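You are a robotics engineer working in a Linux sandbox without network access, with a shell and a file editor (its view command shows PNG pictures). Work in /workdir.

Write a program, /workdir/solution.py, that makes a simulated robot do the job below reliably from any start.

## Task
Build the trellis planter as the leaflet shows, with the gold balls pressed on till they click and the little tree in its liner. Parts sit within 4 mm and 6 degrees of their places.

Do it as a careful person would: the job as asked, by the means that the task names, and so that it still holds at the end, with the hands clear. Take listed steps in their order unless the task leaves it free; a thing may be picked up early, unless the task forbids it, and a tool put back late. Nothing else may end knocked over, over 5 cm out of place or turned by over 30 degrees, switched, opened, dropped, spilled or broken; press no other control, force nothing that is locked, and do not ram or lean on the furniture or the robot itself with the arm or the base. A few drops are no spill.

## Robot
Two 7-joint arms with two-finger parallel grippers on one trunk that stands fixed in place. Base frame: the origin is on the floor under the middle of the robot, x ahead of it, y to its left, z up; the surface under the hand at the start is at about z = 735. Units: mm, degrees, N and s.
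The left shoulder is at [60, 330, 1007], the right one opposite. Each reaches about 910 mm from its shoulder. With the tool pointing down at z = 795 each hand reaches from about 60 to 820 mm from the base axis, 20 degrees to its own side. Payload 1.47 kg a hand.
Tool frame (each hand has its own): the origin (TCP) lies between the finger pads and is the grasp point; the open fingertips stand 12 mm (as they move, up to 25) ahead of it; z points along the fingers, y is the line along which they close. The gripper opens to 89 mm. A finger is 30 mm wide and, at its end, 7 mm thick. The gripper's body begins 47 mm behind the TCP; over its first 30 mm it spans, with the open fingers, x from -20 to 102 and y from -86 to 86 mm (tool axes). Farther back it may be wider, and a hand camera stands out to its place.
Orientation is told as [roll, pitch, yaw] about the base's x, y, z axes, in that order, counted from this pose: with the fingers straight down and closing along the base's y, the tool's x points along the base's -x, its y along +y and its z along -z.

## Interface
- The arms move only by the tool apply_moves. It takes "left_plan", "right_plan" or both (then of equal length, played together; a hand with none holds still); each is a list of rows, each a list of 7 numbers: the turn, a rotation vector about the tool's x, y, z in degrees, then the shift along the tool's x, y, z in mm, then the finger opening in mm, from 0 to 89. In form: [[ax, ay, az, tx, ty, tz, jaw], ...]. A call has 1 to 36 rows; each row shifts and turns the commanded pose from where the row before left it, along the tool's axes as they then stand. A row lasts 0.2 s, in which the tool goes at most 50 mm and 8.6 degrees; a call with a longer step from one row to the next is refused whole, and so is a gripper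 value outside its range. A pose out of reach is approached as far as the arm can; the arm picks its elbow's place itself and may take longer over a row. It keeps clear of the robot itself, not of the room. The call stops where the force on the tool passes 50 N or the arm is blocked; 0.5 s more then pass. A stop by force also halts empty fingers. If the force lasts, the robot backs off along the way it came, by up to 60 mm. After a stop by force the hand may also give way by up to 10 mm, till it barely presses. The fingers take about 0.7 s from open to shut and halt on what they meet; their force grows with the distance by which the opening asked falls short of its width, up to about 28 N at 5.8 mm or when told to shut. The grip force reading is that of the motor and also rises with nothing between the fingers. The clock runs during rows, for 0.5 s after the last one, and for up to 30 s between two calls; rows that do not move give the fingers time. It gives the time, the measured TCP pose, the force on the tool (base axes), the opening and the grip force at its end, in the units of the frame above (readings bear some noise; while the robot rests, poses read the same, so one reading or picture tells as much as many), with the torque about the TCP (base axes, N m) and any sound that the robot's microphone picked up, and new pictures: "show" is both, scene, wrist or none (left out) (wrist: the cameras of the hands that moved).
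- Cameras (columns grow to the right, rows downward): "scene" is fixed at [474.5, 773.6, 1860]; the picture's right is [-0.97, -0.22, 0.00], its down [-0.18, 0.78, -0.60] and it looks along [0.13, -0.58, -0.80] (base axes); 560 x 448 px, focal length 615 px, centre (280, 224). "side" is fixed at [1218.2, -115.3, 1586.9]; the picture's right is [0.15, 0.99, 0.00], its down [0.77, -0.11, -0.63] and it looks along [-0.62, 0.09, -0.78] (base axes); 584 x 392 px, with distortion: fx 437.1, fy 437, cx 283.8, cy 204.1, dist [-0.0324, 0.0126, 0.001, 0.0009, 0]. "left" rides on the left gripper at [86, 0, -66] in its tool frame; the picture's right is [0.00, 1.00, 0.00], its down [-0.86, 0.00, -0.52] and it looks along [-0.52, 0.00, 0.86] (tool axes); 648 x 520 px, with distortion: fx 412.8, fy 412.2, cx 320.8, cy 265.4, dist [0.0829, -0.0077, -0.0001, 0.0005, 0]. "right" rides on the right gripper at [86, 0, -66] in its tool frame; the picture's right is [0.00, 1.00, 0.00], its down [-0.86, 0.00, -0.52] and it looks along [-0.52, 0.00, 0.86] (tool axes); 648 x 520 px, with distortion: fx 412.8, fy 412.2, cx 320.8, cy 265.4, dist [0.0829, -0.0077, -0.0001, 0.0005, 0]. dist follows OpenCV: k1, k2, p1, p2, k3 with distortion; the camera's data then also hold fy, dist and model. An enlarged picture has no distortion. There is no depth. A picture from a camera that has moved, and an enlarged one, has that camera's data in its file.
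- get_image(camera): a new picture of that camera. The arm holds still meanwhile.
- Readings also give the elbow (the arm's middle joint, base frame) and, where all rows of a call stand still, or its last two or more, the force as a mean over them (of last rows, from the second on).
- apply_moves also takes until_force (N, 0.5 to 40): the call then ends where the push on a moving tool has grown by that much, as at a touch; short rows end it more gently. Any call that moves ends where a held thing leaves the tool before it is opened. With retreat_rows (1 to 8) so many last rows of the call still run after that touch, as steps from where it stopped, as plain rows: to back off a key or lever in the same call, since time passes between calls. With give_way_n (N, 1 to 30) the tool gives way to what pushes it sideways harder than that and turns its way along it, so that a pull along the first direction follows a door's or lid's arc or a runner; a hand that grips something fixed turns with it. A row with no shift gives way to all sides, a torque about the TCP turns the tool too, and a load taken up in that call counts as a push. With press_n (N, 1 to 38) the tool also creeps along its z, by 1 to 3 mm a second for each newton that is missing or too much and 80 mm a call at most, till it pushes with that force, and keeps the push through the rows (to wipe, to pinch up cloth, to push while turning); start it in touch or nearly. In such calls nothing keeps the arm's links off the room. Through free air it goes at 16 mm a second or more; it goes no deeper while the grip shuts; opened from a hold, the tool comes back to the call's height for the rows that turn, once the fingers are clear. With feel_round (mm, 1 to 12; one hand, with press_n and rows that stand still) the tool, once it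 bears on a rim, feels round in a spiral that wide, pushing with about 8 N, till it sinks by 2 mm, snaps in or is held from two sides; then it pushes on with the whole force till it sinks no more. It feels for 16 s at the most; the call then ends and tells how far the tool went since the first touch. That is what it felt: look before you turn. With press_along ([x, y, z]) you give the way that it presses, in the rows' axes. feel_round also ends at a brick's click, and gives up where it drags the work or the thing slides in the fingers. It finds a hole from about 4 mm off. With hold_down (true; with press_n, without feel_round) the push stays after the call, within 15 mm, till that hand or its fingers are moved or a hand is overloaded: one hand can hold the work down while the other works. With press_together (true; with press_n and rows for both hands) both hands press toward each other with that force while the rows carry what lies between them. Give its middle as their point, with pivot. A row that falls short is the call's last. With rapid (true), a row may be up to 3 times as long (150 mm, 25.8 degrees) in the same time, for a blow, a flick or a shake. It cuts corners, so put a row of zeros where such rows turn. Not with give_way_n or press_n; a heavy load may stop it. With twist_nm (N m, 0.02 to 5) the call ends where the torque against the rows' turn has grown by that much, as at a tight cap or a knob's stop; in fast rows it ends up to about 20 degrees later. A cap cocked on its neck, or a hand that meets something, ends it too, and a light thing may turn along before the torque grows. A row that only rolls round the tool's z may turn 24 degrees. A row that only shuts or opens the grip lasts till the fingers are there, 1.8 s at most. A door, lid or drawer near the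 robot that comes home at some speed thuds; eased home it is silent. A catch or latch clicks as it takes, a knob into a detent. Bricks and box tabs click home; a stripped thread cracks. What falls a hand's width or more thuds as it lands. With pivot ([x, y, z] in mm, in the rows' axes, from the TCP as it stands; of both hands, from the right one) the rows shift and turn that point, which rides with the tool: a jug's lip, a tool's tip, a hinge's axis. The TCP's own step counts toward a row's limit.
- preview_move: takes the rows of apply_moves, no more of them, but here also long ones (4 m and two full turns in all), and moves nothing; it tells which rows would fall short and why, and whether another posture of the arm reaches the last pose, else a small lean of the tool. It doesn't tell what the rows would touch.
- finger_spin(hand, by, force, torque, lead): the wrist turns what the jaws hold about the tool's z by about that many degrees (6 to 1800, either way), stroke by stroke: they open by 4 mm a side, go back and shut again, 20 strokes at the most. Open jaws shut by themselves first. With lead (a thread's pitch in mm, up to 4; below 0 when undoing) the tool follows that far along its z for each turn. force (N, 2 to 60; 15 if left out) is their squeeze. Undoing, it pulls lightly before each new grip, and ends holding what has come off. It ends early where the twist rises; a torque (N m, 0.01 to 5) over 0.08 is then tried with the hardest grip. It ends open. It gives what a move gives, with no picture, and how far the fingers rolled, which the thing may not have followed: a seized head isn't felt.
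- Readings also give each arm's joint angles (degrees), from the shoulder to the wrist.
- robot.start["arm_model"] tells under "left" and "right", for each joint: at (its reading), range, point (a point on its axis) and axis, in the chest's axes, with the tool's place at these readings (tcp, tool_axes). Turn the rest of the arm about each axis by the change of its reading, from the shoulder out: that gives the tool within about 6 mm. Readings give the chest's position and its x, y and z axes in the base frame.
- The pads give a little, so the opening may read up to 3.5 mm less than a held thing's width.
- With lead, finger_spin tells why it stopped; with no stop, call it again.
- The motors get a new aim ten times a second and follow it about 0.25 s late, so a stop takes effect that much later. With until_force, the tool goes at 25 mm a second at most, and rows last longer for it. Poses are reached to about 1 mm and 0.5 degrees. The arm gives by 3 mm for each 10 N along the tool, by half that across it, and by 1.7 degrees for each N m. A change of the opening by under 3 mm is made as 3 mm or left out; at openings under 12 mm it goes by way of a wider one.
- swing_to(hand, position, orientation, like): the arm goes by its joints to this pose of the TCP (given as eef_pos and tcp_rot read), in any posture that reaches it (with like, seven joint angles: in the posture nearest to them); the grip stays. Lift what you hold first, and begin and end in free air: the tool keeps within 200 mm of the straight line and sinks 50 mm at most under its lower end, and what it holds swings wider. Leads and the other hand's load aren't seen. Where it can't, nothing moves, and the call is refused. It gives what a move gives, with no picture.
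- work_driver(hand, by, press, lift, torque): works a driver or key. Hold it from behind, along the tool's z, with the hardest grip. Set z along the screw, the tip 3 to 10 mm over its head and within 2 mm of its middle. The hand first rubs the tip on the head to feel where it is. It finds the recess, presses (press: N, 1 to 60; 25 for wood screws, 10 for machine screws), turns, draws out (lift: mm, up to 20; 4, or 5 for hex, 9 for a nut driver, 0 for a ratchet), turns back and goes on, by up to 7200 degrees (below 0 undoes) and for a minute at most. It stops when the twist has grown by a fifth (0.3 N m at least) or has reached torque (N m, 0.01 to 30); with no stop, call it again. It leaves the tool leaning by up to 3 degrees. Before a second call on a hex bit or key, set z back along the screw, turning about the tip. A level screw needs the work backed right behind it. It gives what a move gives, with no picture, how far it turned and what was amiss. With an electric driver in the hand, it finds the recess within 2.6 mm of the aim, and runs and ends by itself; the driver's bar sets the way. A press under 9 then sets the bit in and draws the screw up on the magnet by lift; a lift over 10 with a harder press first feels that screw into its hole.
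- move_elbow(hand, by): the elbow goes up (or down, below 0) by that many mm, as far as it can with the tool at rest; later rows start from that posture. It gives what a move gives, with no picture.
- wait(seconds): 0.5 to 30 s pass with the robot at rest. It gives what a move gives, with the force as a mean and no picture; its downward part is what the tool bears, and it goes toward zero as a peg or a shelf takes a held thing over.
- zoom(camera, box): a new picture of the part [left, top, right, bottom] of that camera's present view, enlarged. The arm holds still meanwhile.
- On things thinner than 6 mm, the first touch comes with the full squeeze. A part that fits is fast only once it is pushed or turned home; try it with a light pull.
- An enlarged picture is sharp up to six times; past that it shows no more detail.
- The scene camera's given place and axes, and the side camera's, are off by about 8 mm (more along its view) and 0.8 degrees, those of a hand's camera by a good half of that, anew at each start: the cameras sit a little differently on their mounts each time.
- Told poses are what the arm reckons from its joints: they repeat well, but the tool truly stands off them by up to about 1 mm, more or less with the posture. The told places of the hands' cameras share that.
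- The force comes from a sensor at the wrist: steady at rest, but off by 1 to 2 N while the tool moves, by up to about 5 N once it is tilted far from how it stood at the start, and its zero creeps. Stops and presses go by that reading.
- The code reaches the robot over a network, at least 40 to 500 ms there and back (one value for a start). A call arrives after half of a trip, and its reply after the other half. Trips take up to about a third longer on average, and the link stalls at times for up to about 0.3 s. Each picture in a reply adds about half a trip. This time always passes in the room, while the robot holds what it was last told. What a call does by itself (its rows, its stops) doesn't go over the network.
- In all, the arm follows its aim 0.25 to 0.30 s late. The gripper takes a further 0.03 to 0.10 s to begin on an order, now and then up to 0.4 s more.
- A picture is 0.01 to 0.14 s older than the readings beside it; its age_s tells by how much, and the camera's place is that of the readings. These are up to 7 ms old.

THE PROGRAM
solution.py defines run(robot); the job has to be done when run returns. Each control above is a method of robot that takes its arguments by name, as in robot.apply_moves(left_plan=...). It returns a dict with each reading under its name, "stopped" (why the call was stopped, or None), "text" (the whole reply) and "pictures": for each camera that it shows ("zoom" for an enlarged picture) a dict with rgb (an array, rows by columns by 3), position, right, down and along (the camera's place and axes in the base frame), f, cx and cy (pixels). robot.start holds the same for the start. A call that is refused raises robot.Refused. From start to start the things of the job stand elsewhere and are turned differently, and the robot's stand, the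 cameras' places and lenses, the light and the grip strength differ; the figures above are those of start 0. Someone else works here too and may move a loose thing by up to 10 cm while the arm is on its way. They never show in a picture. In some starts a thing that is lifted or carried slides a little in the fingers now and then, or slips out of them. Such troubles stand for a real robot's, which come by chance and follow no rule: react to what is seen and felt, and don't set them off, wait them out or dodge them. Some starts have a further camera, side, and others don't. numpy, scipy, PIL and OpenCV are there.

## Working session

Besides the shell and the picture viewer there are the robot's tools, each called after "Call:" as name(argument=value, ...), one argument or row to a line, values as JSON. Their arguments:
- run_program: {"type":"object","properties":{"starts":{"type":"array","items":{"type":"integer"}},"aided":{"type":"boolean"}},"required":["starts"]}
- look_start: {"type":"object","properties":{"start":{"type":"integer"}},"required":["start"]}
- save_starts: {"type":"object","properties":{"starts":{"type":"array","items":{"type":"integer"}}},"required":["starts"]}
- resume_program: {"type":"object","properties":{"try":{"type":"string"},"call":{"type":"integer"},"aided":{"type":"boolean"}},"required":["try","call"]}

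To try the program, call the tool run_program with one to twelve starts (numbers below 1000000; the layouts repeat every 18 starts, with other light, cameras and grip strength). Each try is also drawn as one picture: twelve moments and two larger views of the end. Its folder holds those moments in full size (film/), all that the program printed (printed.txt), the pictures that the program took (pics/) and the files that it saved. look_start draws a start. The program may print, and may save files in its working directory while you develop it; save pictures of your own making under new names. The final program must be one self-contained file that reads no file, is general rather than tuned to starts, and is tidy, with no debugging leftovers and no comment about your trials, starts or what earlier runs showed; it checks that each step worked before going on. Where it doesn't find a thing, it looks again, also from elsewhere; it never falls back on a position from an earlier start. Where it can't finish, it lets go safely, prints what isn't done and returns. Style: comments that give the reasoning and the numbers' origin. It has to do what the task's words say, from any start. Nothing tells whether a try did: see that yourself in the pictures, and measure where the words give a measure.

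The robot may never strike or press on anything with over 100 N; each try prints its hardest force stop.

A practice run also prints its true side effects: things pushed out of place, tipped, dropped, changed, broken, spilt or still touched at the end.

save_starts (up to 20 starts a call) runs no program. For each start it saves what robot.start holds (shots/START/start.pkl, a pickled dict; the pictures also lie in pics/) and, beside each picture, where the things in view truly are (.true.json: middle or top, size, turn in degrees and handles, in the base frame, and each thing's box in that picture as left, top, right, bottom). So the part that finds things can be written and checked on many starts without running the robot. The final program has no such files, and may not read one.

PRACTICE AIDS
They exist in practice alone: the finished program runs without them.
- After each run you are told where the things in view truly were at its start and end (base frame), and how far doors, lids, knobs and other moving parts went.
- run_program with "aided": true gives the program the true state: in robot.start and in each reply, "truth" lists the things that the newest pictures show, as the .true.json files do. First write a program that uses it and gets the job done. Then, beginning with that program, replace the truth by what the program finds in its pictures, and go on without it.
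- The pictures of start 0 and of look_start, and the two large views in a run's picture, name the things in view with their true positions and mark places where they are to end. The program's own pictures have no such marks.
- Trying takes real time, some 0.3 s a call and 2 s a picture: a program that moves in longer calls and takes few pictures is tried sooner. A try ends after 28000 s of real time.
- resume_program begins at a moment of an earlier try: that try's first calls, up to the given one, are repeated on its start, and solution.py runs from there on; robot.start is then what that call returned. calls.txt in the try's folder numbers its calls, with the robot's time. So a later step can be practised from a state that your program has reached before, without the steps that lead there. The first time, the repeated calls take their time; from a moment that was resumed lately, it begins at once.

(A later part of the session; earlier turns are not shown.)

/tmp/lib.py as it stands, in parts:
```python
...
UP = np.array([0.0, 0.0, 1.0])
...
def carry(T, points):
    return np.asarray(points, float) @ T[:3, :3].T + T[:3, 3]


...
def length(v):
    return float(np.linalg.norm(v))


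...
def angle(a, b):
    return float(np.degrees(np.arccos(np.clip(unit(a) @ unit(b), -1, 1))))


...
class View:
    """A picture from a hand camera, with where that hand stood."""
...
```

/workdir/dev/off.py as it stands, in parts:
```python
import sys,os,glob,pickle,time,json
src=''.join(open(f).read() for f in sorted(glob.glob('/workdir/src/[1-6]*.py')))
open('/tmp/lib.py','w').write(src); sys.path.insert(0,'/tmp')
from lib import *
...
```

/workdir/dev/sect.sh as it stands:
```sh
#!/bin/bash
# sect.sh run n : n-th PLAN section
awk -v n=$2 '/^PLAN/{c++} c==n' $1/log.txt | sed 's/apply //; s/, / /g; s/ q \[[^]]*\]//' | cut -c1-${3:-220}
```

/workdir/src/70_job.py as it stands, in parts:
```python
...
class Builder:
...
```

```bash
cd /workdir && sed -i "s|open('/tmp/lib.py','w').write(src); sys.path.insert(0,'/tmp')|D_=f'/tmp/lib{os.getpid()}'; os.makedirs(D_,exist_ok=True); open(D_+'/lib.py','w').write(src); sys.path.insert(0,D_)|; s|src/\[1-6\]|src/[1-7]|" dev/off.py
cat > dev/hooks.py <<'E'


import pickle as _pk, time as _tm, traceback as _tb
np.set_printoptions(precision=1,suppress=True,linewidth=260)
_F=open('log.txt','w')
def _log(*a): print(*a,file=_F,flush=True)
class Spy:
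    def __init__(s,robot):
        s.r=robot; s.start=robot.start; s.Refused=robot.Refused; s.n=0; s.truth=robot.start.get('truth') or []; s.time=0; s.prev=[]
    def __getattr__(s,name):
        def call(**kw):
            s.n+=1
            try: o=getattr(s.r,name)(**kw)
            except s.r.Refused as e:
                _log(s.n,name,'REFUSED',e); raise
            if o.get('pictures'): s.prev=s.truth; s.truth=o.get('truth') or []
            h=kw.get('hand') or ('left' if 'left_plan' in kw else 'right' if 'right_plan' in kw else None)
            if h and 'time_s' in o:
                s.time=o['time_s']
                op=' '.join(f'{k[:5]}={v}' for k,v in kw.items() if k in('until_force','press_n','feel_round'))
                _log(str(s.n),name[:2],h[0],'%.0f'%o['time_s'],len(kw.get(h+'_plan',[])),op,*[str(x).replace(',','') for x in (o[h+'_eef_pos'],o[h+'_tcp_rot'],'F',o[h+'_contact_force'],'w',o[h+'_width'],o[h+'_finger_force'],'q',np.round(o[h+'_joint angles']).astype(int).tolist())],(o['stopped'] or '').replace("the force on the tool changed by as much as was asked; the commanded pose now lies on the row's line, as far along as the tool got",'TOUCH'),o.get('heard') or '')
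            elif o.get('heard'): _log(s.n,name,o['heard'])
            return o
        return call
_H={'post':68,'panel':49,'rim':4.5,'liner':60,'tree':108,'ball':16.5,'base':-11}
_vi=View.__init__
def _init(s,picture,arm):
    _vi(s,picture,arm); s.raw=picture; s.rd={k:v for k,v in arm.readings.items() if k.startswith(('left_','right_'))}; s.n=_S.n; s.truth=_S.truth
View.__init__=_init
def _pack(v): return dict(pic={**v.raw,'rgb':cv2.imencode('.jpg',v.raw['rgb'],[1,97,cv2.IMWRITE_JPEG_SAMPLING_FACTOR,cv2.IMWRITE_JPEG_SAMPLING_FACTOR_444])[1]},rd=v.rd,hand=v.arm.name,told=v.told,n=v.n,truth=v.truth)
def _save(tag,views,**kw):
    _pk.dump(dict(views=[_pack(v) for v in views],things=[(t.kind,t.pose,t.seat) for t in _B.bench.things],arms={a.name:(a.camera,a.bias) for a in _B.arms},**kw),open(f'{_S.n:04d}_{tag}.pkl','wb'))
def _vs(kind,T,views):
    c=carry(T,(0,0,_H[kind])); tr=[t for v in views for t in v.truth if kind in t['name']]
    if not tr: return ''
    t=min(tr,key=lambda t:length(t['centre']-c)); return 'vs %s tilt %.1f/%s'%(c-t['centre'],angle(T[:3,2],UP),t['tilt'])
def DEBUG(kind,ok,q,T=None,s=0,n=0):
    if kind=='cal': _log('CAL n',ok,'rms %.2f'%q.fun.std(),q.x[:3],q.x[3:6]*10)
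    elif ok or q>.5: _log('FIND',kind,ok,'q %.2f n %d s %.2f'%(q,n,s),T[:3,3],'tilt %.0f'%angle(T[:3,2],UP))
_ts=Builder.take_stock
def _take(s,views,*a):
    _save('stock',views); return _ts(s,views,*a)
Builder.take_stock=_take
_bi=Builder.__init__
def _binit(s,robot):
    global _B
    _B=s; _bi(s,robot)
Builder.__init__=_binit
def NOTE(tag,a=None,b=None):
    if tag=='plan': _log('PLAN',a.thing.kind,a.arm.name,a.thing.position,'tilt %.0f'%a.thing.tilt,'->',a.goal[:3,3],'grip',a.grip.tilt,'cost %.1f'%a.cost,'nudged'*a.nudged)
    elif tag=='watch': _log('  watch q %.2f n %d'%(a.quality,a.count),a.change[:3])
    elif isinstance(a,Match):
        _log(' ',tag.upper(),a.kind,'q %.2f n %d'%(a.quality,a.count),a.change,_vs(a.kind,a.pose,b))
        _save(tag+'_'+a.kind,b,kind=a.kind,guess=a.guess,frame=a.frame,pose=a.pose,others=[(t.kind,t.pose) for t in a.others])
    elif tag=='trouble': _log('TROUBLE',_S.n,a); print('   at call',_S.n)
    else: _log(' ',tag.upper(),a,np.round(b,1) if b is not None else '')
_run=run
def run(robot):
    global _S
    _S=Spy(robot)
    try: _run(_S)
    except Exception as e:
        _log(_tb.format_exc()); print('CRASH',repr(e)[:150])
E
cat > dev/mk.sh <<'E'
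#!/bin/bash
cd /workdir; cat src/[0-9]*.py dev/hooks.py > solution.py; python3 -m py_compile solution.py && echo built
E
chmod +x dev/mk.sh; dev/mk.sh; python3 -c "import cv2;print(cv2.IMWRITE_JPEG_SAMPLING_FACTOR)"; python3 -m pyflakes solution.py 2>&1 | head; df -h /workdir | tail -1; du -sh runs
```

```text
built
7
python3.13: No module named pyflakes
/dev/vda        252G  2.0G   80G   3% /
544M	runs
```

Call:
run_program(
  starts=[0,1],
  aided=true,
)

```text
start 0: the program ran to its end; ended at 1055 s after 528 calls; force stops 0; side effects: none; picture: runs/007_start0/film.png
truly, at the start (base frame, mm): grooved post middle [560.0, -182.0, 813.0], turned -90.0 degrees; grooved post middle [560.0, -234.0, 813.0], turned -90.0 degrees; grooved post middle [560.0, -286.0, 813.0], turned -90.0 degrees; grooved post middle [560.0, -338.0, 813.0], turned -90.0 degrees; trellis panel middle [625.0, 270.0, 794.0], turned -90.0 degrees; trellis panel middle [683.0, 270.0, 794.0], turned -90.0 degrees; trellis panel middle [741.0, 270.0, 794.0], turned -90.0 degrees; trellis panel middle [799.0, 270.0, 794.0], turned -90.0 degrees; planter rim middle [794.0, -10.0, 763.0], turned -90.0 degrees; zinc liner middle [660.0, -194.0, 805.0], turned 127.0 degrees; silk box tree middle [760.0, -327.0, 853.0], turned -78.0 degrees; ball finial middle [523.0, 337.0, 761.0], turned -166.0 degrees; ball finial middle [533.0, 143.0, 761.0], turned 107.0 degrees; ball finial middle [681.0, 132.0, 761.0], turned -64.0 degrees; ball finial middle [828.0, 94.0, 761.0], turned -58.0 degrees; planter base middle [615.0, -10.0, 756.0], turned -90.0 degrees
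truly, at the end (base frame, mm): grooved post middle [557.0, 48.0, 819.0], turned -90.0 degrees; grooved post middle [557.0, -69.0, 819.0], turned -90.0 degrees; grooved post middle [673.0, 48.0, 819.0], turned -180.0 degrees; grooved post middle [673.0, -68.0, 819.0], turned -90.0 degrees; trellis panel middle [558.0, -10.0, 816.0], turned -90.0 degrees; trellis panel middle [615.0, 48.0, 816.0], turned 0.0 degrees; trellis panel middle [615.0, -68.0, 816.0], turned 0.0 degrees; trellis panel middle [673.0, -10.0, 816.0], turned -90.0 degrees; planter rim middle [615.0, -10.0, 872.0], turned 0.0 degrees; zinc liner middle [660.0, -194.0, 805.0], turned 127.0 degrees; silk box tree middle [760.0, -327.0, 853.0], turned -78.0 degrees; ball finial middle [558.0, 48.0, 894.0], turned 39.0 degrees; ball finial middle [673.0, -68.0, 893.0], turned 33.0 degrees; ball finial middle [557.0, -69.0, 893.0], turned -96.0 degrees; ball finial middle [673.0, 48.0, 893.0], turned -45.0 degrees
Looking again: the right arm did not arrive: it fell short.
   at call 380
Looking again: the left arm did not arrive: it fell short.
   at call 446
Looking again: no loose ball is to be seen.
   at call 489
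Looking again: no loose ball is to be seen.
   at call 528
Stopped: no loose ball is to be seen.

start 1: the program ran to its end; ended at 943 s after 531 calls; force stops 0; side effects: none; picture: runs/007_start1/film.png
truly, at the start (base frame, mm): grooved post middle [560.0, -82.0, 813.0], turned -90.0 degrees; grooved post middle [560.0, -134.0, 813.0], turned -90.0 degrees; grooved post middle [560.0, -186.0, 813.0], turned -90.0 degrees; grooved post middle [560.0, -238.0, 813.0], turned -90.0 degrees; trellis panel middle [625.0, 370.0, 794.0], turned -90.0 degrees; trellis panel middle [683.0, 370.0, 794.0], turned -90.0 degrees; trellis panel middle [741.0, 370.0, 794.0], turned -90.0 degrees; trellis panel middle [799.0, 370.0, 794.0], turned -90.0 degrees; planter rim middle [794.0, 90.0, 763.0], turned -90.0 degrees; zinc liner middle [792.0, -85.0, 805.0], turned -47.0 degrees; silk box tree middle [667.0, -64.0, 853.0], turned 108.0 degrees; ball finial middle [680.0, 218.0, 761.0], turned -133.0 degrees; ball finial middle [720.0, 273.0, 761.0], turned 69.0 degrees; ball finial middle [663.0, 266.0, 761.0], turned 67.0 degrees; ball finial middle [764.0, 231.0, 761.0], turned -62.0 degrees; planter base middle [615.0, 90.0, 756.0], turned -90.0 degrees
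truly, at the end (base frame, mm): grooved post middle [673.0, 32.0, 819.0], turned 90.0 degrees; grooved post middle [674.0, 148.0, 819.0], turned -90.0 degrees; grooved post middle [558.0, 32.0, 819.0], turned 0.0 degrees; grooved post middle [557.0, 148.0, 819.0], turned -180.0 degrees; trellis panel middle [615.0, 32.0, 816.0], turned 0.0 degrees; trellis panel middle [615.0, 148.0, 816.0], turned 0.0 degrees; trellis panel middle [674.0, 89.0, 816.0], turned 90.0 degrees; trellis panel middle [558.0, 90.0, 816.0], turned -90.0 degrees; planter rim middle [615.0, 89.0, 871.0], turned 180.0 degrees; zinc liner middle [792.0, -85.0, 805.0], turned -47.0 degrees; silk box tree middle [667.0, -64.0, 853.0], turned 108.0 degrees; ball finial middle [673.0, 32.0, 893.0], turned 54.0 degrees; ball finial middle [674.0, 148.0, 893.0], turned 68.0 degrees; ball finial middle [558.0, 32.0, 893.0], turned 8.0 degrees; ball finial middle [557.0, 148.0, 893.0], turned -63.0 degrees
Looking again: the left arm did not arrive: it fell short.
   at call 409
Looking again: no loose ball is to be seen.
   at call 453
Looking again: no loose ball is to be seen.
   at call 492
Looking again: no loose ball is to be seen.
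   at call 531
Stopped: no loose ball is to be seen.
```

```bash
cd /workdir; grep -v -E '^[0-9]|FIND|watch' runs/007_start0/log.txt | tr -s ' ' | cut -c1-130 | head -120; grep watch runs/007_start0/log.txt | tr -s ' ' | cut -c7- | awk 'NR%3==0' | tr '\n' ';'
```

```text
CAL n 6 rms 0.14 [1.1 4.6 2.3] [3.8 0.3 0.6]
CAL n 6 rms 0.27 [ 2.1 -3.5 -9.5] [-6.2 0.4 -5.3]
PLAN post right [ 560.3 -233.7 744.9] tilt 0 -> [556.9 -67.6 750.2] grip 0 cost 0.0 
 PRE post q 0.90 n 111 [ 0.2 -1.1 -0. 0. -0.1 0.1] vs [ 0.6 -0.8 -0.1] tilt 0.0/0
 GAUGE post q 0.77 n 333 [-0.1 -0.5 0.6 -0.4 -0.3 -0.9] vs [ 0.4 -0.7 -0.4] tilt 0.6/0
 ENTERED False 14.0
 GAUGE post q 0.82 n 333 [-0.1 -0. 0.2 0.1 -0. -0. ] vs [ 0.6 -0.2 -0.9] tilt 0.1/0
 ENTERED True 9.6
 LOWERED True 0.3
 INSPECT post q 0.93 n 328 [ 0.4 -0.5 0.1 0.2 0.2 -0.1] vs [ 0.3 -0.1 -0.7] tilt 0.3/0
PLAN post right [ 560.4 -337.8 745.1] tilt 0 -> [672.9 -67.4 750.2] grip 0 cost 0.0 
 PRE post q 0.92 n 140 [ 0.1 -1. -0.1 0.3 0.1 0.6] vs [ 0.5 -0.6 0. ] tilt 0.2/0
 GAUGE post q 0.78 n 334 [-0.4 -0.6 0.5 -0.1 0.1 -0.4] vs [-0. 0.2 -0.5] tilt 0.1/0
 ENTERED True 8.5
 LOWERED True 0.2
 INSPECT post q 0.94 n 324 [ 0.7 -0.5 -0.2 0.2 0.1 0.2] vs [ 0.6 0.1 -1. ] tilt 0.3/0
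PLAN post right [ 560.1 -181.7 744.8] tilt 0 -> [556.8 48.4 750.2] grip 0 cost 0.0 
 PRE post q 0.94 n 138 [ 0.4 0.4 -0.1 0. 0.1 0. ] vs [ 0.6 0.8 -0.2] tilt 0.2/0
 GAUGE post q 0.65 n 331 [-1.6 -0.6 -0.3 -0.4 0.6 -0.9] vs [-0.6 1.3 -0.5] tilt 1.0/1
 ENTERED True 8.5
 LOWERED True 0.6
 INSPECT post q 0.84 n 325 [-0.2 0.2 0.9 -0.1 -0. -0.2] vs [-0.4 0.7 0.2] tilt 0.1/0
PLAN post right [ 560.5 -285.9 745.1] tilt 0 -> [672.8 48.6 750.2] grip 10 cost 0.5 
 PRE post q 0.94 n 139 [-0.7 1. -0. -0.1 -0.1 -0.3] vs [-0.1 1.2 0.1] tilt 0.3/0
 GAUGE post q 0.69 n 340 [-0.7 -0.4 0.4 0. 0.7 -2.4] vs [-0.2 1.1 -0.3] tilt 1.0/1
 ENTERED True 9.3
 LOWERED True 0.2
 INSPECT post q 0.86 n 324 [ 0.1 0.1 0.6 -0.1 0. -1.5] vs [-0.1 0.7 -0.2] tilt 0.1/0
PLAN panel left [682.2 270.7 745.1] tilt 0 -> [614.8 48.5 766.2] grip 0 cost 0.0 
 PRE panel q 0.95 n 164 [ 0.1 -0.7 0. -0. 0.1 0.4] vs [-0.5 -0.1 0.2] tilt 0.5/0
 GAUGE panel q 0.79 n 284 [-0.4 0. 0.4 0.1 0. -0.1] vs [-0.1 0.3 -0.2] tilt 0.3/0
 ENTERED True 85.3
 LOWERED True 0.5
 INSPECT panel q 0.84 n 200 [ 0.2 0.4 0.5 0.2 -0.1 0. ] vs [-1. 0.9 -0.3] tilt 0.2/0
PLAN panel left [739. 270.9 744.4] tilt 1 -> [614.9 -67.5 766.2] grip 10 cost 0.7 
 PRE panel q 0.78 n 134 [ 0.1 -2.8 0. 0.1 0. 0.2] vs [-0.9 -2. -0.6] tilt 1.3/0
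 GAUGE panel q 0.76 n 265 [-2.3 0.1 -1.1 0.2 0.2 -0.2] vs [-0.9 0.5 -0.4] tilt 0.3/0
 ENTERED True 85.7
 LOWERED True 0.2
 INSPECT panel q 0.84 n 243 [-0.2 0.2 0.3 0.3 -0. -0.2] vs [-0.3 0.7 -0.5] tilt 0.3/0
PLAN panel left [626. 270.5 744.9] tilt 1 -> [556.8 -9.6 766.2] grip 0 cost 0.0 
 PRE panel q 0.91 n 163 [-0.2 -0.1 0.1 0.1 0.7 0.1] vs [-0.2 0.4 0. ] tilt 0.2/0
 GAUGE panel q 0.76 n 285 [-0.1 0.2 0.2 0.1 -0.3 -0.1] vs [ 0.1 0.6 -0.5] tilt 0.4/0
 ENTERED True 85.6
 LOWERED True 0.8
 INSPECT panel q 0.84 n 274 [ 0.4 -0.9 0.3 0.4 0.2 0.4] vs [-0.7 0.5 -0.4] tilt 0.4/0
PLAN panel left [798.2 270.7 744.9] tilt 0 -> [672.8 -9.4 766.2] grip 20 cost 3.9 nudged
 PRE panel q 0.88 n 130 [ 0.4 -0.6 0.1 0. 0. 0.1] vs [-0.2 0.1 -0. ] tilt 0.3/0
 GAUGE panel q 0.76 n 303 [ 0.7 -0.1 -0.1 -0.4 0.6 -0.4] vs [0.1 0.1 0.2] tilt 0.7/0
 ENTERED True 85.1
 LOWERED True 1.7
 INSPECT panel q 0.94 n 272 [ 1.1 0.9 0.4 0.3 -0.2 -0.1] vs [-0.1 0.5 -0.4] tilt 0.3/0
PLAN rim right [793.9 -9.4 758.5] tilt 0 -> [614.8 -9.5 866.2] grip 20 cost 4.2 nudged
 PRE rim q 0.99 n 305 [0.8 0.1 0.2 0.1 0. 0. ] vs [0.6 0.7 0.3] tilt 0.2/0
 GAUGE rim q 0.84 n 509 [ 0.2 -0.1 0.7 -0. 0.2 0.1] vs [-0.4 1.1 -0.4] tilt 0.4/0
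 ENTERED True 13.1
 LOWERED True 0.1
 INSPECT rim q 0.93 n 702 [-0.1 -0.2 0.2 -0. 0.3 0.1] vs [-0.3 0.3 -0.1] tilt 0.3/0
PLAN ball left [522.6 337.2 745.6] tilt 0 -> [556.8 48.4 875.2] grip 0 cost 0.2 
 PRE ball q 0.89 n 62 [ 0.4 -0.5 -0. 0. -0. 0.1] vs [ 0. -0.3 1.1] tilt 0.2/0
 GAUGE ball q 0.64 n 134 [-1. -0.2 -0.2 0.2 1.5 -0. ] vs [-0.7 -0.5 0.4] tilt 1.5/1
 ENTERED True 4.4
 LOWERED True 2.8
 PRESS [559.3 47.2 908.1]
 PRESS [559.5 46.5 901.8]
 INSPECT ball q 0.78 n 136 [ 0.2 -0.4 2.5 0.5 0.5 0. ] vs [-0.1 0.1 0.2] tilt 0.7/0
PLAN ball left [680.6 132.5 745. ] tilt 1 -> [556.9 -67.6 875.2] grip 0 cost 0.2 
 PRE ball q 0.78 n 63 [ 0.3 -0.1 0. -0.1 -0. -0.1] vs [-0. 0.1 0.5] tilt 0.9/0
 GAUGE ball q 0.61 n 134 [-1.4 -0.1 -0.8 -0.2 2.6 0. ] vs [-0.1 0.6 -0. ] tilt 2.5/1
 ENTERED True 4.8
 LOWERED True 2.0
 PRESS snap [556.8 -71.6 904. ]
 PRESS snap [557.4 -73.5 901.1]
 INSPECT ball q 0.76 n 140 [ 0.3 0.6 0.3 -0.8 0.6 -0. ] vs [ 0.2 0.9 -1. ] tilt 1.1/0
PLAN ball right [532.3 143.2 744.6] tilt 0 -> [672.9 -67.4 875.2] grip 0 cost 0.4 
 PRE ball q 0.78 n 65 [-0. 1.1 -0. -0. 0. -0.1] vs [-0.8 1.4 0.1] tilt 0.3/0
 GAUGE ball q 0.72 n 135 [-1. -0.7 0.1 0.5 1.7 -0. ] vs [ 0. 1.5 -0.3] tilt 1.7/0
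 ENTERED True 2.7
 LOWERED True 1.6
 PRESS snap [676.7 -67.4 908.8]
 PRESS snap [678. -67.2 900.9]
TROUBLE 380 the right arm did not arrive: it fell short
PLAN ball left [827.6 94.2 745. ] tilt 0 -> [672.8 48.6 875.2] grip 30 cost 3.3 
 PRE ball q 0.69 n 48 [-0.6 0.3 -0.1 0. 0. 0. ] vs [-1. 0.4 0.5] tilt 0.4/0
 GAUGE ball q 0.62 n 105 [ 0.9 -0.5 -0.5 0.4 0.6 0.2] vs [0.1 1.1 0.6] tilt 1.2/1
 ENTERED True 4.4
 LOWERED True 2.6
 PRESS snap [668.6 48.4 904.5]
 PRESS snap [669.5 48.2 904.4]
TROUBLE 446 the left arm did not arrive: it fell short
TROUBLE 489 no loose ball is to be seen
TROUBLE 528 no loose ball is to be seen
 q 0.88 n 180 [ 0.4 -0.6 -1.3]; q 0.88 n 142 [ 0.3 -0.5 -1.3]; q 0.73 n 122 [ 0.2 -0.3 -1.2]; q 0.95 n 87 [ 0.1 -1. 1.5]; q 0.94 n 68 [ 0.6 -0.1 0.5]; q 0.91 n 65 [-1. -0.5 -0.2]; q 0.95 n 65 [0.7 0.1 0.3]; q 0.90 n 67 [-0. 0. -0.1];
```

```bash
cd /workdir && for n in 10 12; do dev/sect.sh runs/007_start0 $n 170 | tail -n +9; done;  grep -B1 PRESS runs/007_start1/log.txt | sed 's/ q \[[^]]*\]//' | grep -v -e '^--' -e PRESS; grep -E 'ENTERED False|TROUBLE' runs/007_start1/log.txt; grep GAUGE runs/007_start1/log.txt | tr -s ' '; sed -n '376,378p' runs/007_start0/calls.txt | cut -c1-600
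```

```text
309 ap l 622 3  [522.9 336.6 829.0] [0.0 0.1 74.9] F [0.5 0.0 -1.0] w 38.3 0.1  
310 ap l 625 12 until=6 [522.3 336.8 781.6] [-0.3 0.5 75.4] F [0.3 0.2 -1.0] w 38.3 0.1  
311 ap l 627 1  [522.3 336.8 781.6] [-0.3 0.5 75.4] F [0.1 0.2 -1.0] w 23.6 27.8  
312 ap l 629 7  [523.5 336.4 811.0] [-0.1 0.0 75.4] F [0.5 0.2 -1.4] w 23.6 27.6  
313 ap l 637 36  [555.4 48.3 937.5] [0.2 0.1 -90.4] F [0.2 -0.2 -0.9] w 23.6 27.8  
  watch q 0.95 n 65 [0.5 0.5 0.3]
  GAUGE ball q 0.64 n 134 [-1.  -0.2 -0.2  0.2  1.5 -0. ] vs [-0.7 -0.5  0.4] tilt 1.5/1
318 ap l 642 4 until=4 [556.1 49.6 928.9] [-0.1 -1.7 -89.7] F [0.2 0.4 -0.9] w 23.6 27.8  
319 ap l 643 4 until=4 [557.5 50.2 924.8] [-0.1 -1.7 -89.7] F [0.2 0.2 -0.8] w 23.6 28.1  
320 ap l 646 11 until=4 [556.7 49.3 915.2] [0.3 -1.1 -90.2] F [0.5 0.1 -1.0] w 23.6 27.8  
  ENTERED True 4.4
321 ap l 648 9 until=4 [556.8 49.5 913.6] [0.3 -1.1 -90.2] F [0.4 -0.1 -0.3] w 23.6 27.8 stopped in row 4 (left hand): TOUCH 
  LOWERED True 2.8
322 ap l 650 8 press=22 [559.3 47.1 907.9] [1.2 -1.9 -90.3] F [-0.8 1.4 19.1] w 23.2 27.5  
  PRESS  [559.3  47.2 908.1]
323 ap l 653 8 press=32 [559.5 46.4 901.6] [1.2 -1.6 -90.2] F [-3.7 4.0 32.6] w 22.9 27.7  
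  PRESS  [559.5  46.5 901.8]
324 ap l 655 1  [560.4 46.0 903.0] [1.1 -1.6 -90.2] F [0.4 0.0 -1.1] w 33.1 0.0  
325 ap l 658 9  [557.1 49.2 950.6] [0.5 -1.3 -90.3] F [0.4 -0.4 -1.0] w 33.1 0.0  
326 ap l 659 4  [560.6 46.7 973.1] [1.0 -1.7 -90.3] F [0.8 -0.1 -0.8] w 33.1 0.0  
  watch q 0.95 n 65 [0.7 0.1 0.3]
  INSPECT ball q 0.78 n 136 [ 0.2 -0.4  2.5  0.5  0.5  0. ] vs [-0.1  0.1  0.2] tilt 0.7/0
364 ap r 748 3  [532.3 144.9 829.1] [0.4 -0.1 -104.8] F [-0.2 0.1 0.2] w 37.6 0.0  
365 ap r 751 12 until=6 [531.9 145.0 780.8] [0.0 -0.2 -104.9] F [-0.1 0.2 0.4] w 37.6 0.1  
366 ap r 752 1  [532.0 145.0 780.8] [-0.1 -0.2 -105.4] F [-0.5 0.4 0.4] w 23.2 28.1  
367 ap r 755 7  [532.3 144.4 811.1] [0.5 0.1 -104.9] F [-0.2 0.4 0.3] w 23.2 27.5  
368 ap r 760 23  [672.9 -66.9 937.4] [0.3 0.0 -179.6] F [-0.2 0.4 0.7] w 23.2 27.9  
  watch q 0.90 n 67 [-0.   0.  -0.1]
  GAUGE ball q 0.72 n 135 [-1.  -0.7  0.1  0.5  1.7 -0. ] vs [ 0.   1.5 -0.3] tilt 1.7/0
373 ap r 765 4 until=4 [674.6 -67.6 930.1] [0.6 -1.7 179.7] F [-0.1 0.2 0.4] w 23.2 28.3  
374 ap r 767 4 until=4 [673.5 -67.7 926.0] [0.1 -1.8 -179.8] F [-0.6 0.5 0.3] w 23.2 28.1  
375 ap r 770 11 until=4 [674.5 -67.9 914.1] [0.6 -1.7 -179.9] F [-0.4 0.4 0.5] w 23.2 28.2  
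  ENTERED True 2.7
376 ap r 771 8 until=4 [675.5 -68.0 913.0] [0.6 -1.6 -179.9] F [-0.1 0.2 1.7] w 23.2 27.5 stopped in row 5 (right hand): TOUCH 
  LOWERED True 1.6
377 ap r 774 8 press=22 [676.7 -67.3 909.0] [0.3 -0.7 -179.8] F [-1.8 0.1 20.3] w 23.2 28.5  snap
  PRESS snap [676.7 -67.4 908.8]
378 ap r 776 8 press=32 [678.0 -67.1 901.1] [-0.1 -0.5 -179.9] F [-4.5 -1.4 33.1] w 23.2 27.6  
  PRESS snap [678.  -67.2 900.9]
379 ap r 778 1  [678.1 -67.3 901.1] [-0.1 -0.6 -180.0] F [-0.3 0.3 0.6] w 32.4 0.1  
380 ap r 781 9  [675.4 -67.5 945.1] [0.8 -1.6 180.0] F [-0.3 0.3 0.5] w 32.8 0.1  
TROUBLE 380 the right arm did not arrive: it fell short
381 ap r 782 1  [675.3 -67.5 945.1] [0.8 -1.6 180.0] F [-0.2 0.4 0.3] w 32.8 0.0  
382 ap r 784 8  [660.7 -73.5 1015.3] [0.8 -1.6 180.0] F [-0.1 0.4 0.6] w 32.8 0.1  
383 ap r 790 26  [381.2 -321.8 1093.6] [0.2 -35.0 52.9] F [-0.3 0.1 0.6] w 32.8 0.1  
384 ap r 792 1  [381.2 -321.8 1093.6] [0.2 -35.0 52.9] F [-0.2 0.2 0.4] w 88.4 0.1  
385 ap l 797 20  [499.8 449.7 1070.7] [-0.1 52.4 179.7] F [1.2 0.2 -0.9] w 88.4 0.1  
388 ap l 800 8  [500.1 269.4 1071.5] [0.1 52.3 -179.8] F [1.4 1.0 -1.1] w 88.4 0.1  
391 ap l 804 8  [499.7 90.0 1071.9] [0.0 52.3 -179.8] F [1.7 0.4 -0.8] w 88.4 0.0  
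394 ap l 809 10  [710.1 89.4 1088.6] [-0.1 18.4 179.9] F [0.8 0.3 -0.8] w 88.4 0.2  
395 ap l 810 3  [708.7 90.3 1090.3] [-0.1 18.5 179.9] F [0.9 0.0 -0.9] w 88.4 0.1  
398 ap l 814 8  [709.0 269.5 1090.2] [0.0 18.5 -179.7] F [1.0 0.3 -0.4] w 88.4 0.0  
401 ap l 818 9  [709.5 449.7 1089.3] [0.0 18.5 179.7] F [1.3 -0.1 -0.9] w 88.4 0.0  
404 ap l 825 20  [382.6 303.5 1093.3] [-0.4 -35.0 -52.7] F [1.0 0.2 -0.8] w 88.4 0.0  
405 ap l 826 3  [381.2 304.3 1092.4] [0.2 -35.2 -53.1] F [0.9 0.3 -1.4] w 88.4 0.1  
406 ap r 831 20  [499.6 -450.3 1072.2] [0.0 52.5 -179.9] F [-0.5 0.7 0.2] w 88.4 0.2  
409 ap r 835 9  [500.0 -269.8 1071.7] [0.2 52.0 -179.9] F [-0.4 0.2 0.2] w 88.4 0.1  
412 ap r 839 9  [498.9 -89.7 1072.4] [0.0 52.5 -179.7] F [-0.3 0.4 0.4] w 88.4 0.0  
415 ap r 844 10  [709.2 -90.2 1089.7] [0.1 18.4 179.7] F [-0.3 0.1 0.5] w 88.4 0.0  
418 ap r 848 8  [710.7 -270.4 1089.7] [-0.3 18.3 -179.7] F [-0.7 0.4 0.6] w 88.4 0.0  
419 ap r 849 3  [709.3 -269.4 1090.5] [0.2 18.4 179.9] F [-0.1 0.4 0.3] w 88.4 0.1  
422 ap r 853 9  [709.6 -450.3 1089.7] [0.1 18.8 180.0] F [-0.3 0.5 0.4] w 88.4 0.1  
425 ap r 860 20  [381.3 -322.1 1094.0] [0.4 -35.0 52.9] F [0.0 0.2 1.0] w 88.4 0.0  
FIND tree True q 0.83 n 842 s 0.64 [ 760.7 -327.2  745.5] tilt 0
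FIND liner True q 0.69 n 847 s 0.88 [ 660.1 -194.   746.1] tilt 0
FIND ball True q 0.82 n 534 s 0.73 [827.6  94.2 745. ] tilt 0
323 ap l 588 8 press=22 [676.6 148.3 910.5] [-0.1 -1.4 -150.1] F [-1.4 0.4 21.3] w 23.5 27.9  snap
324 ap l 591 8 press=32 [677.3 149.1 901.4] [0.1 -1.2 -150.2] F [-2.9 0.4 31.2] w 23.1 27.9  
349 ap l 638 8 press=22 [560.1 30.4 910.7] [-0.8 -1.7 90.2] F [-2.4 1.6 21.5] w 23.5 27.6  snap
350 ap l 640 8 press=32 [561.0 29.5 901.8] [-0.9 -1.4 90.1] F [-2.9 1.3 30.9] w 23.1 28.1  
375 ap l 683 8 press=22 [559.4 148.9 903.3] [-0.4 8.7 120.0] F [-1.6 1.0 16.4] w 23.5 27.4  snap
376 ap l 686 8 press=32 [560.6 149.4 902.5] [-0.5 8.9 120.0] F [-6.9 1.3 31.7] w 23.5 27.1  
406 ap l 738 8 press=22 [673.9 28.8 909.6] [-1.8 -14.7 45.2] F [-1.6 1.5 21.4] w 23.1 28.1  snap
407 ap l 740 8 press=32 [673.8 28.9 904.6] [-1.8 -14.7 45.2] F [-3.8 2.3 31.8] w 23.1 28.1  
  ENTERED False 13.6
TROUBLE 409 the left arm did not arrive: it fell short
TROUBLE 453 no loose ball is to be seen
TROUBLE 492 no loose ball is to be seen
TROUBLE 531 no loose ball is to be seen
 GAUGE post q 0.72 n 331 [-0.4 -0.5 0.6 -0.3 0.5 -1.1] vs [-1.1 1.2 -0.7] tilt 0.2/0
 GAUGE post q 0.72 n 323 [-1. -0.5 -0. -0.2 0.3 -1.1] vs [-0.6 0.5 -0.6] tilt 0.5/0
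 GAUGE post q 0.70 n 322 [-0.2 0.1 0.1 0.1 0. -0.3] vs [-0.7 0.1 -0.7] tilt 0.3/1
 GAUGE post q 0.86 n 313 [-0.6 -0.3 0.6 -0.1 0.1 -0.4] vs [-0.7 -0.2 -0.2] tilt 0.3/0
 GAUGE post q 0.79 n 316 [-0.1 -0.2 -0.2 -0.1 -0.1 0.3] vs [-0.3 -0.3 0.7] tilt 0.4/0
 GAUGE panel q 0.82 n 313 [-0.1 -0.1 -0. 0. 0.3 0.3] vs [-0.5 0.4 0.6] tilt 0.7/0
 GAUGE panel q 0.78 n 315 [-0.1 -0.3 -0.7 -0. 0.1 0.3] vs [-0.6 0.2 0.2] tilt 0.2/0
 GAUGE panel q 0.80 n 292 [ 1.1 -0.4 5.9 -0.1 -0.9 0.1] vs [-1.3 -0.6 0.4] tilt 0.9/1
 GAUGE panel q 0.83 n 292 [ 0. 0. 0.1 0. -0. 0. ] vs [-1.2 -0.1 0.2] tilt 0.1/0
 GAUGE panel q 0.74 n 287 [-0.1 -0.2 4.1 0.1 -0.1 -0.2] vs [ 0.1 0.5 -0.5] tilt 0.2/0
 GAUGE panel q 0.77 n 286 [ 0.2 -0.1 -0.1 0. 0.1 0.1] vs [-0.4 0.5 0. ] tilt 0.2/0
 GAUGE rim q 0.91 n 496 [ 0.1 -0.2 1.1 0.1 0.1 0.1] vs [-0.3 0.1 -0.1] tilt 0.2/0
 GAUGE ball q 0.72 n 136 [-0.7 -0.2 -1. -0.2 2.3 0. ] vs [-1.1 -0.8 0.2] tilt 2.4/0
 GAUGE ball q 0.70 n 137 [-0.2 -0.2 -0.6 -0.1 2.1 0. ] vs [-0.9 0.1 0.5] tilt 2.2/0
 GAUGE ball q 0.70 n 132 [-0.5 -0.1 -0.6 -0.1 1.8 -0. ] vs [-1. 0. -0.7] tilt 1.6/0
 GAUGE ball q 0.61 n 132 [-0.2 -0.2 -0.9 -1. 3. 0.2] vs [-0.8 -0.6 0.5] tilt 3.2/1
 GAUGE ball q 0.77 n 133 [-0.3 0.2 -0. 0.4 1. -0.1] vs [-0.1 0.1 0.6] tilt 1.1/3
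376 771.4 s apply_moves
377 773.8 s apply_moves
378 776.3 s apply_moves
```

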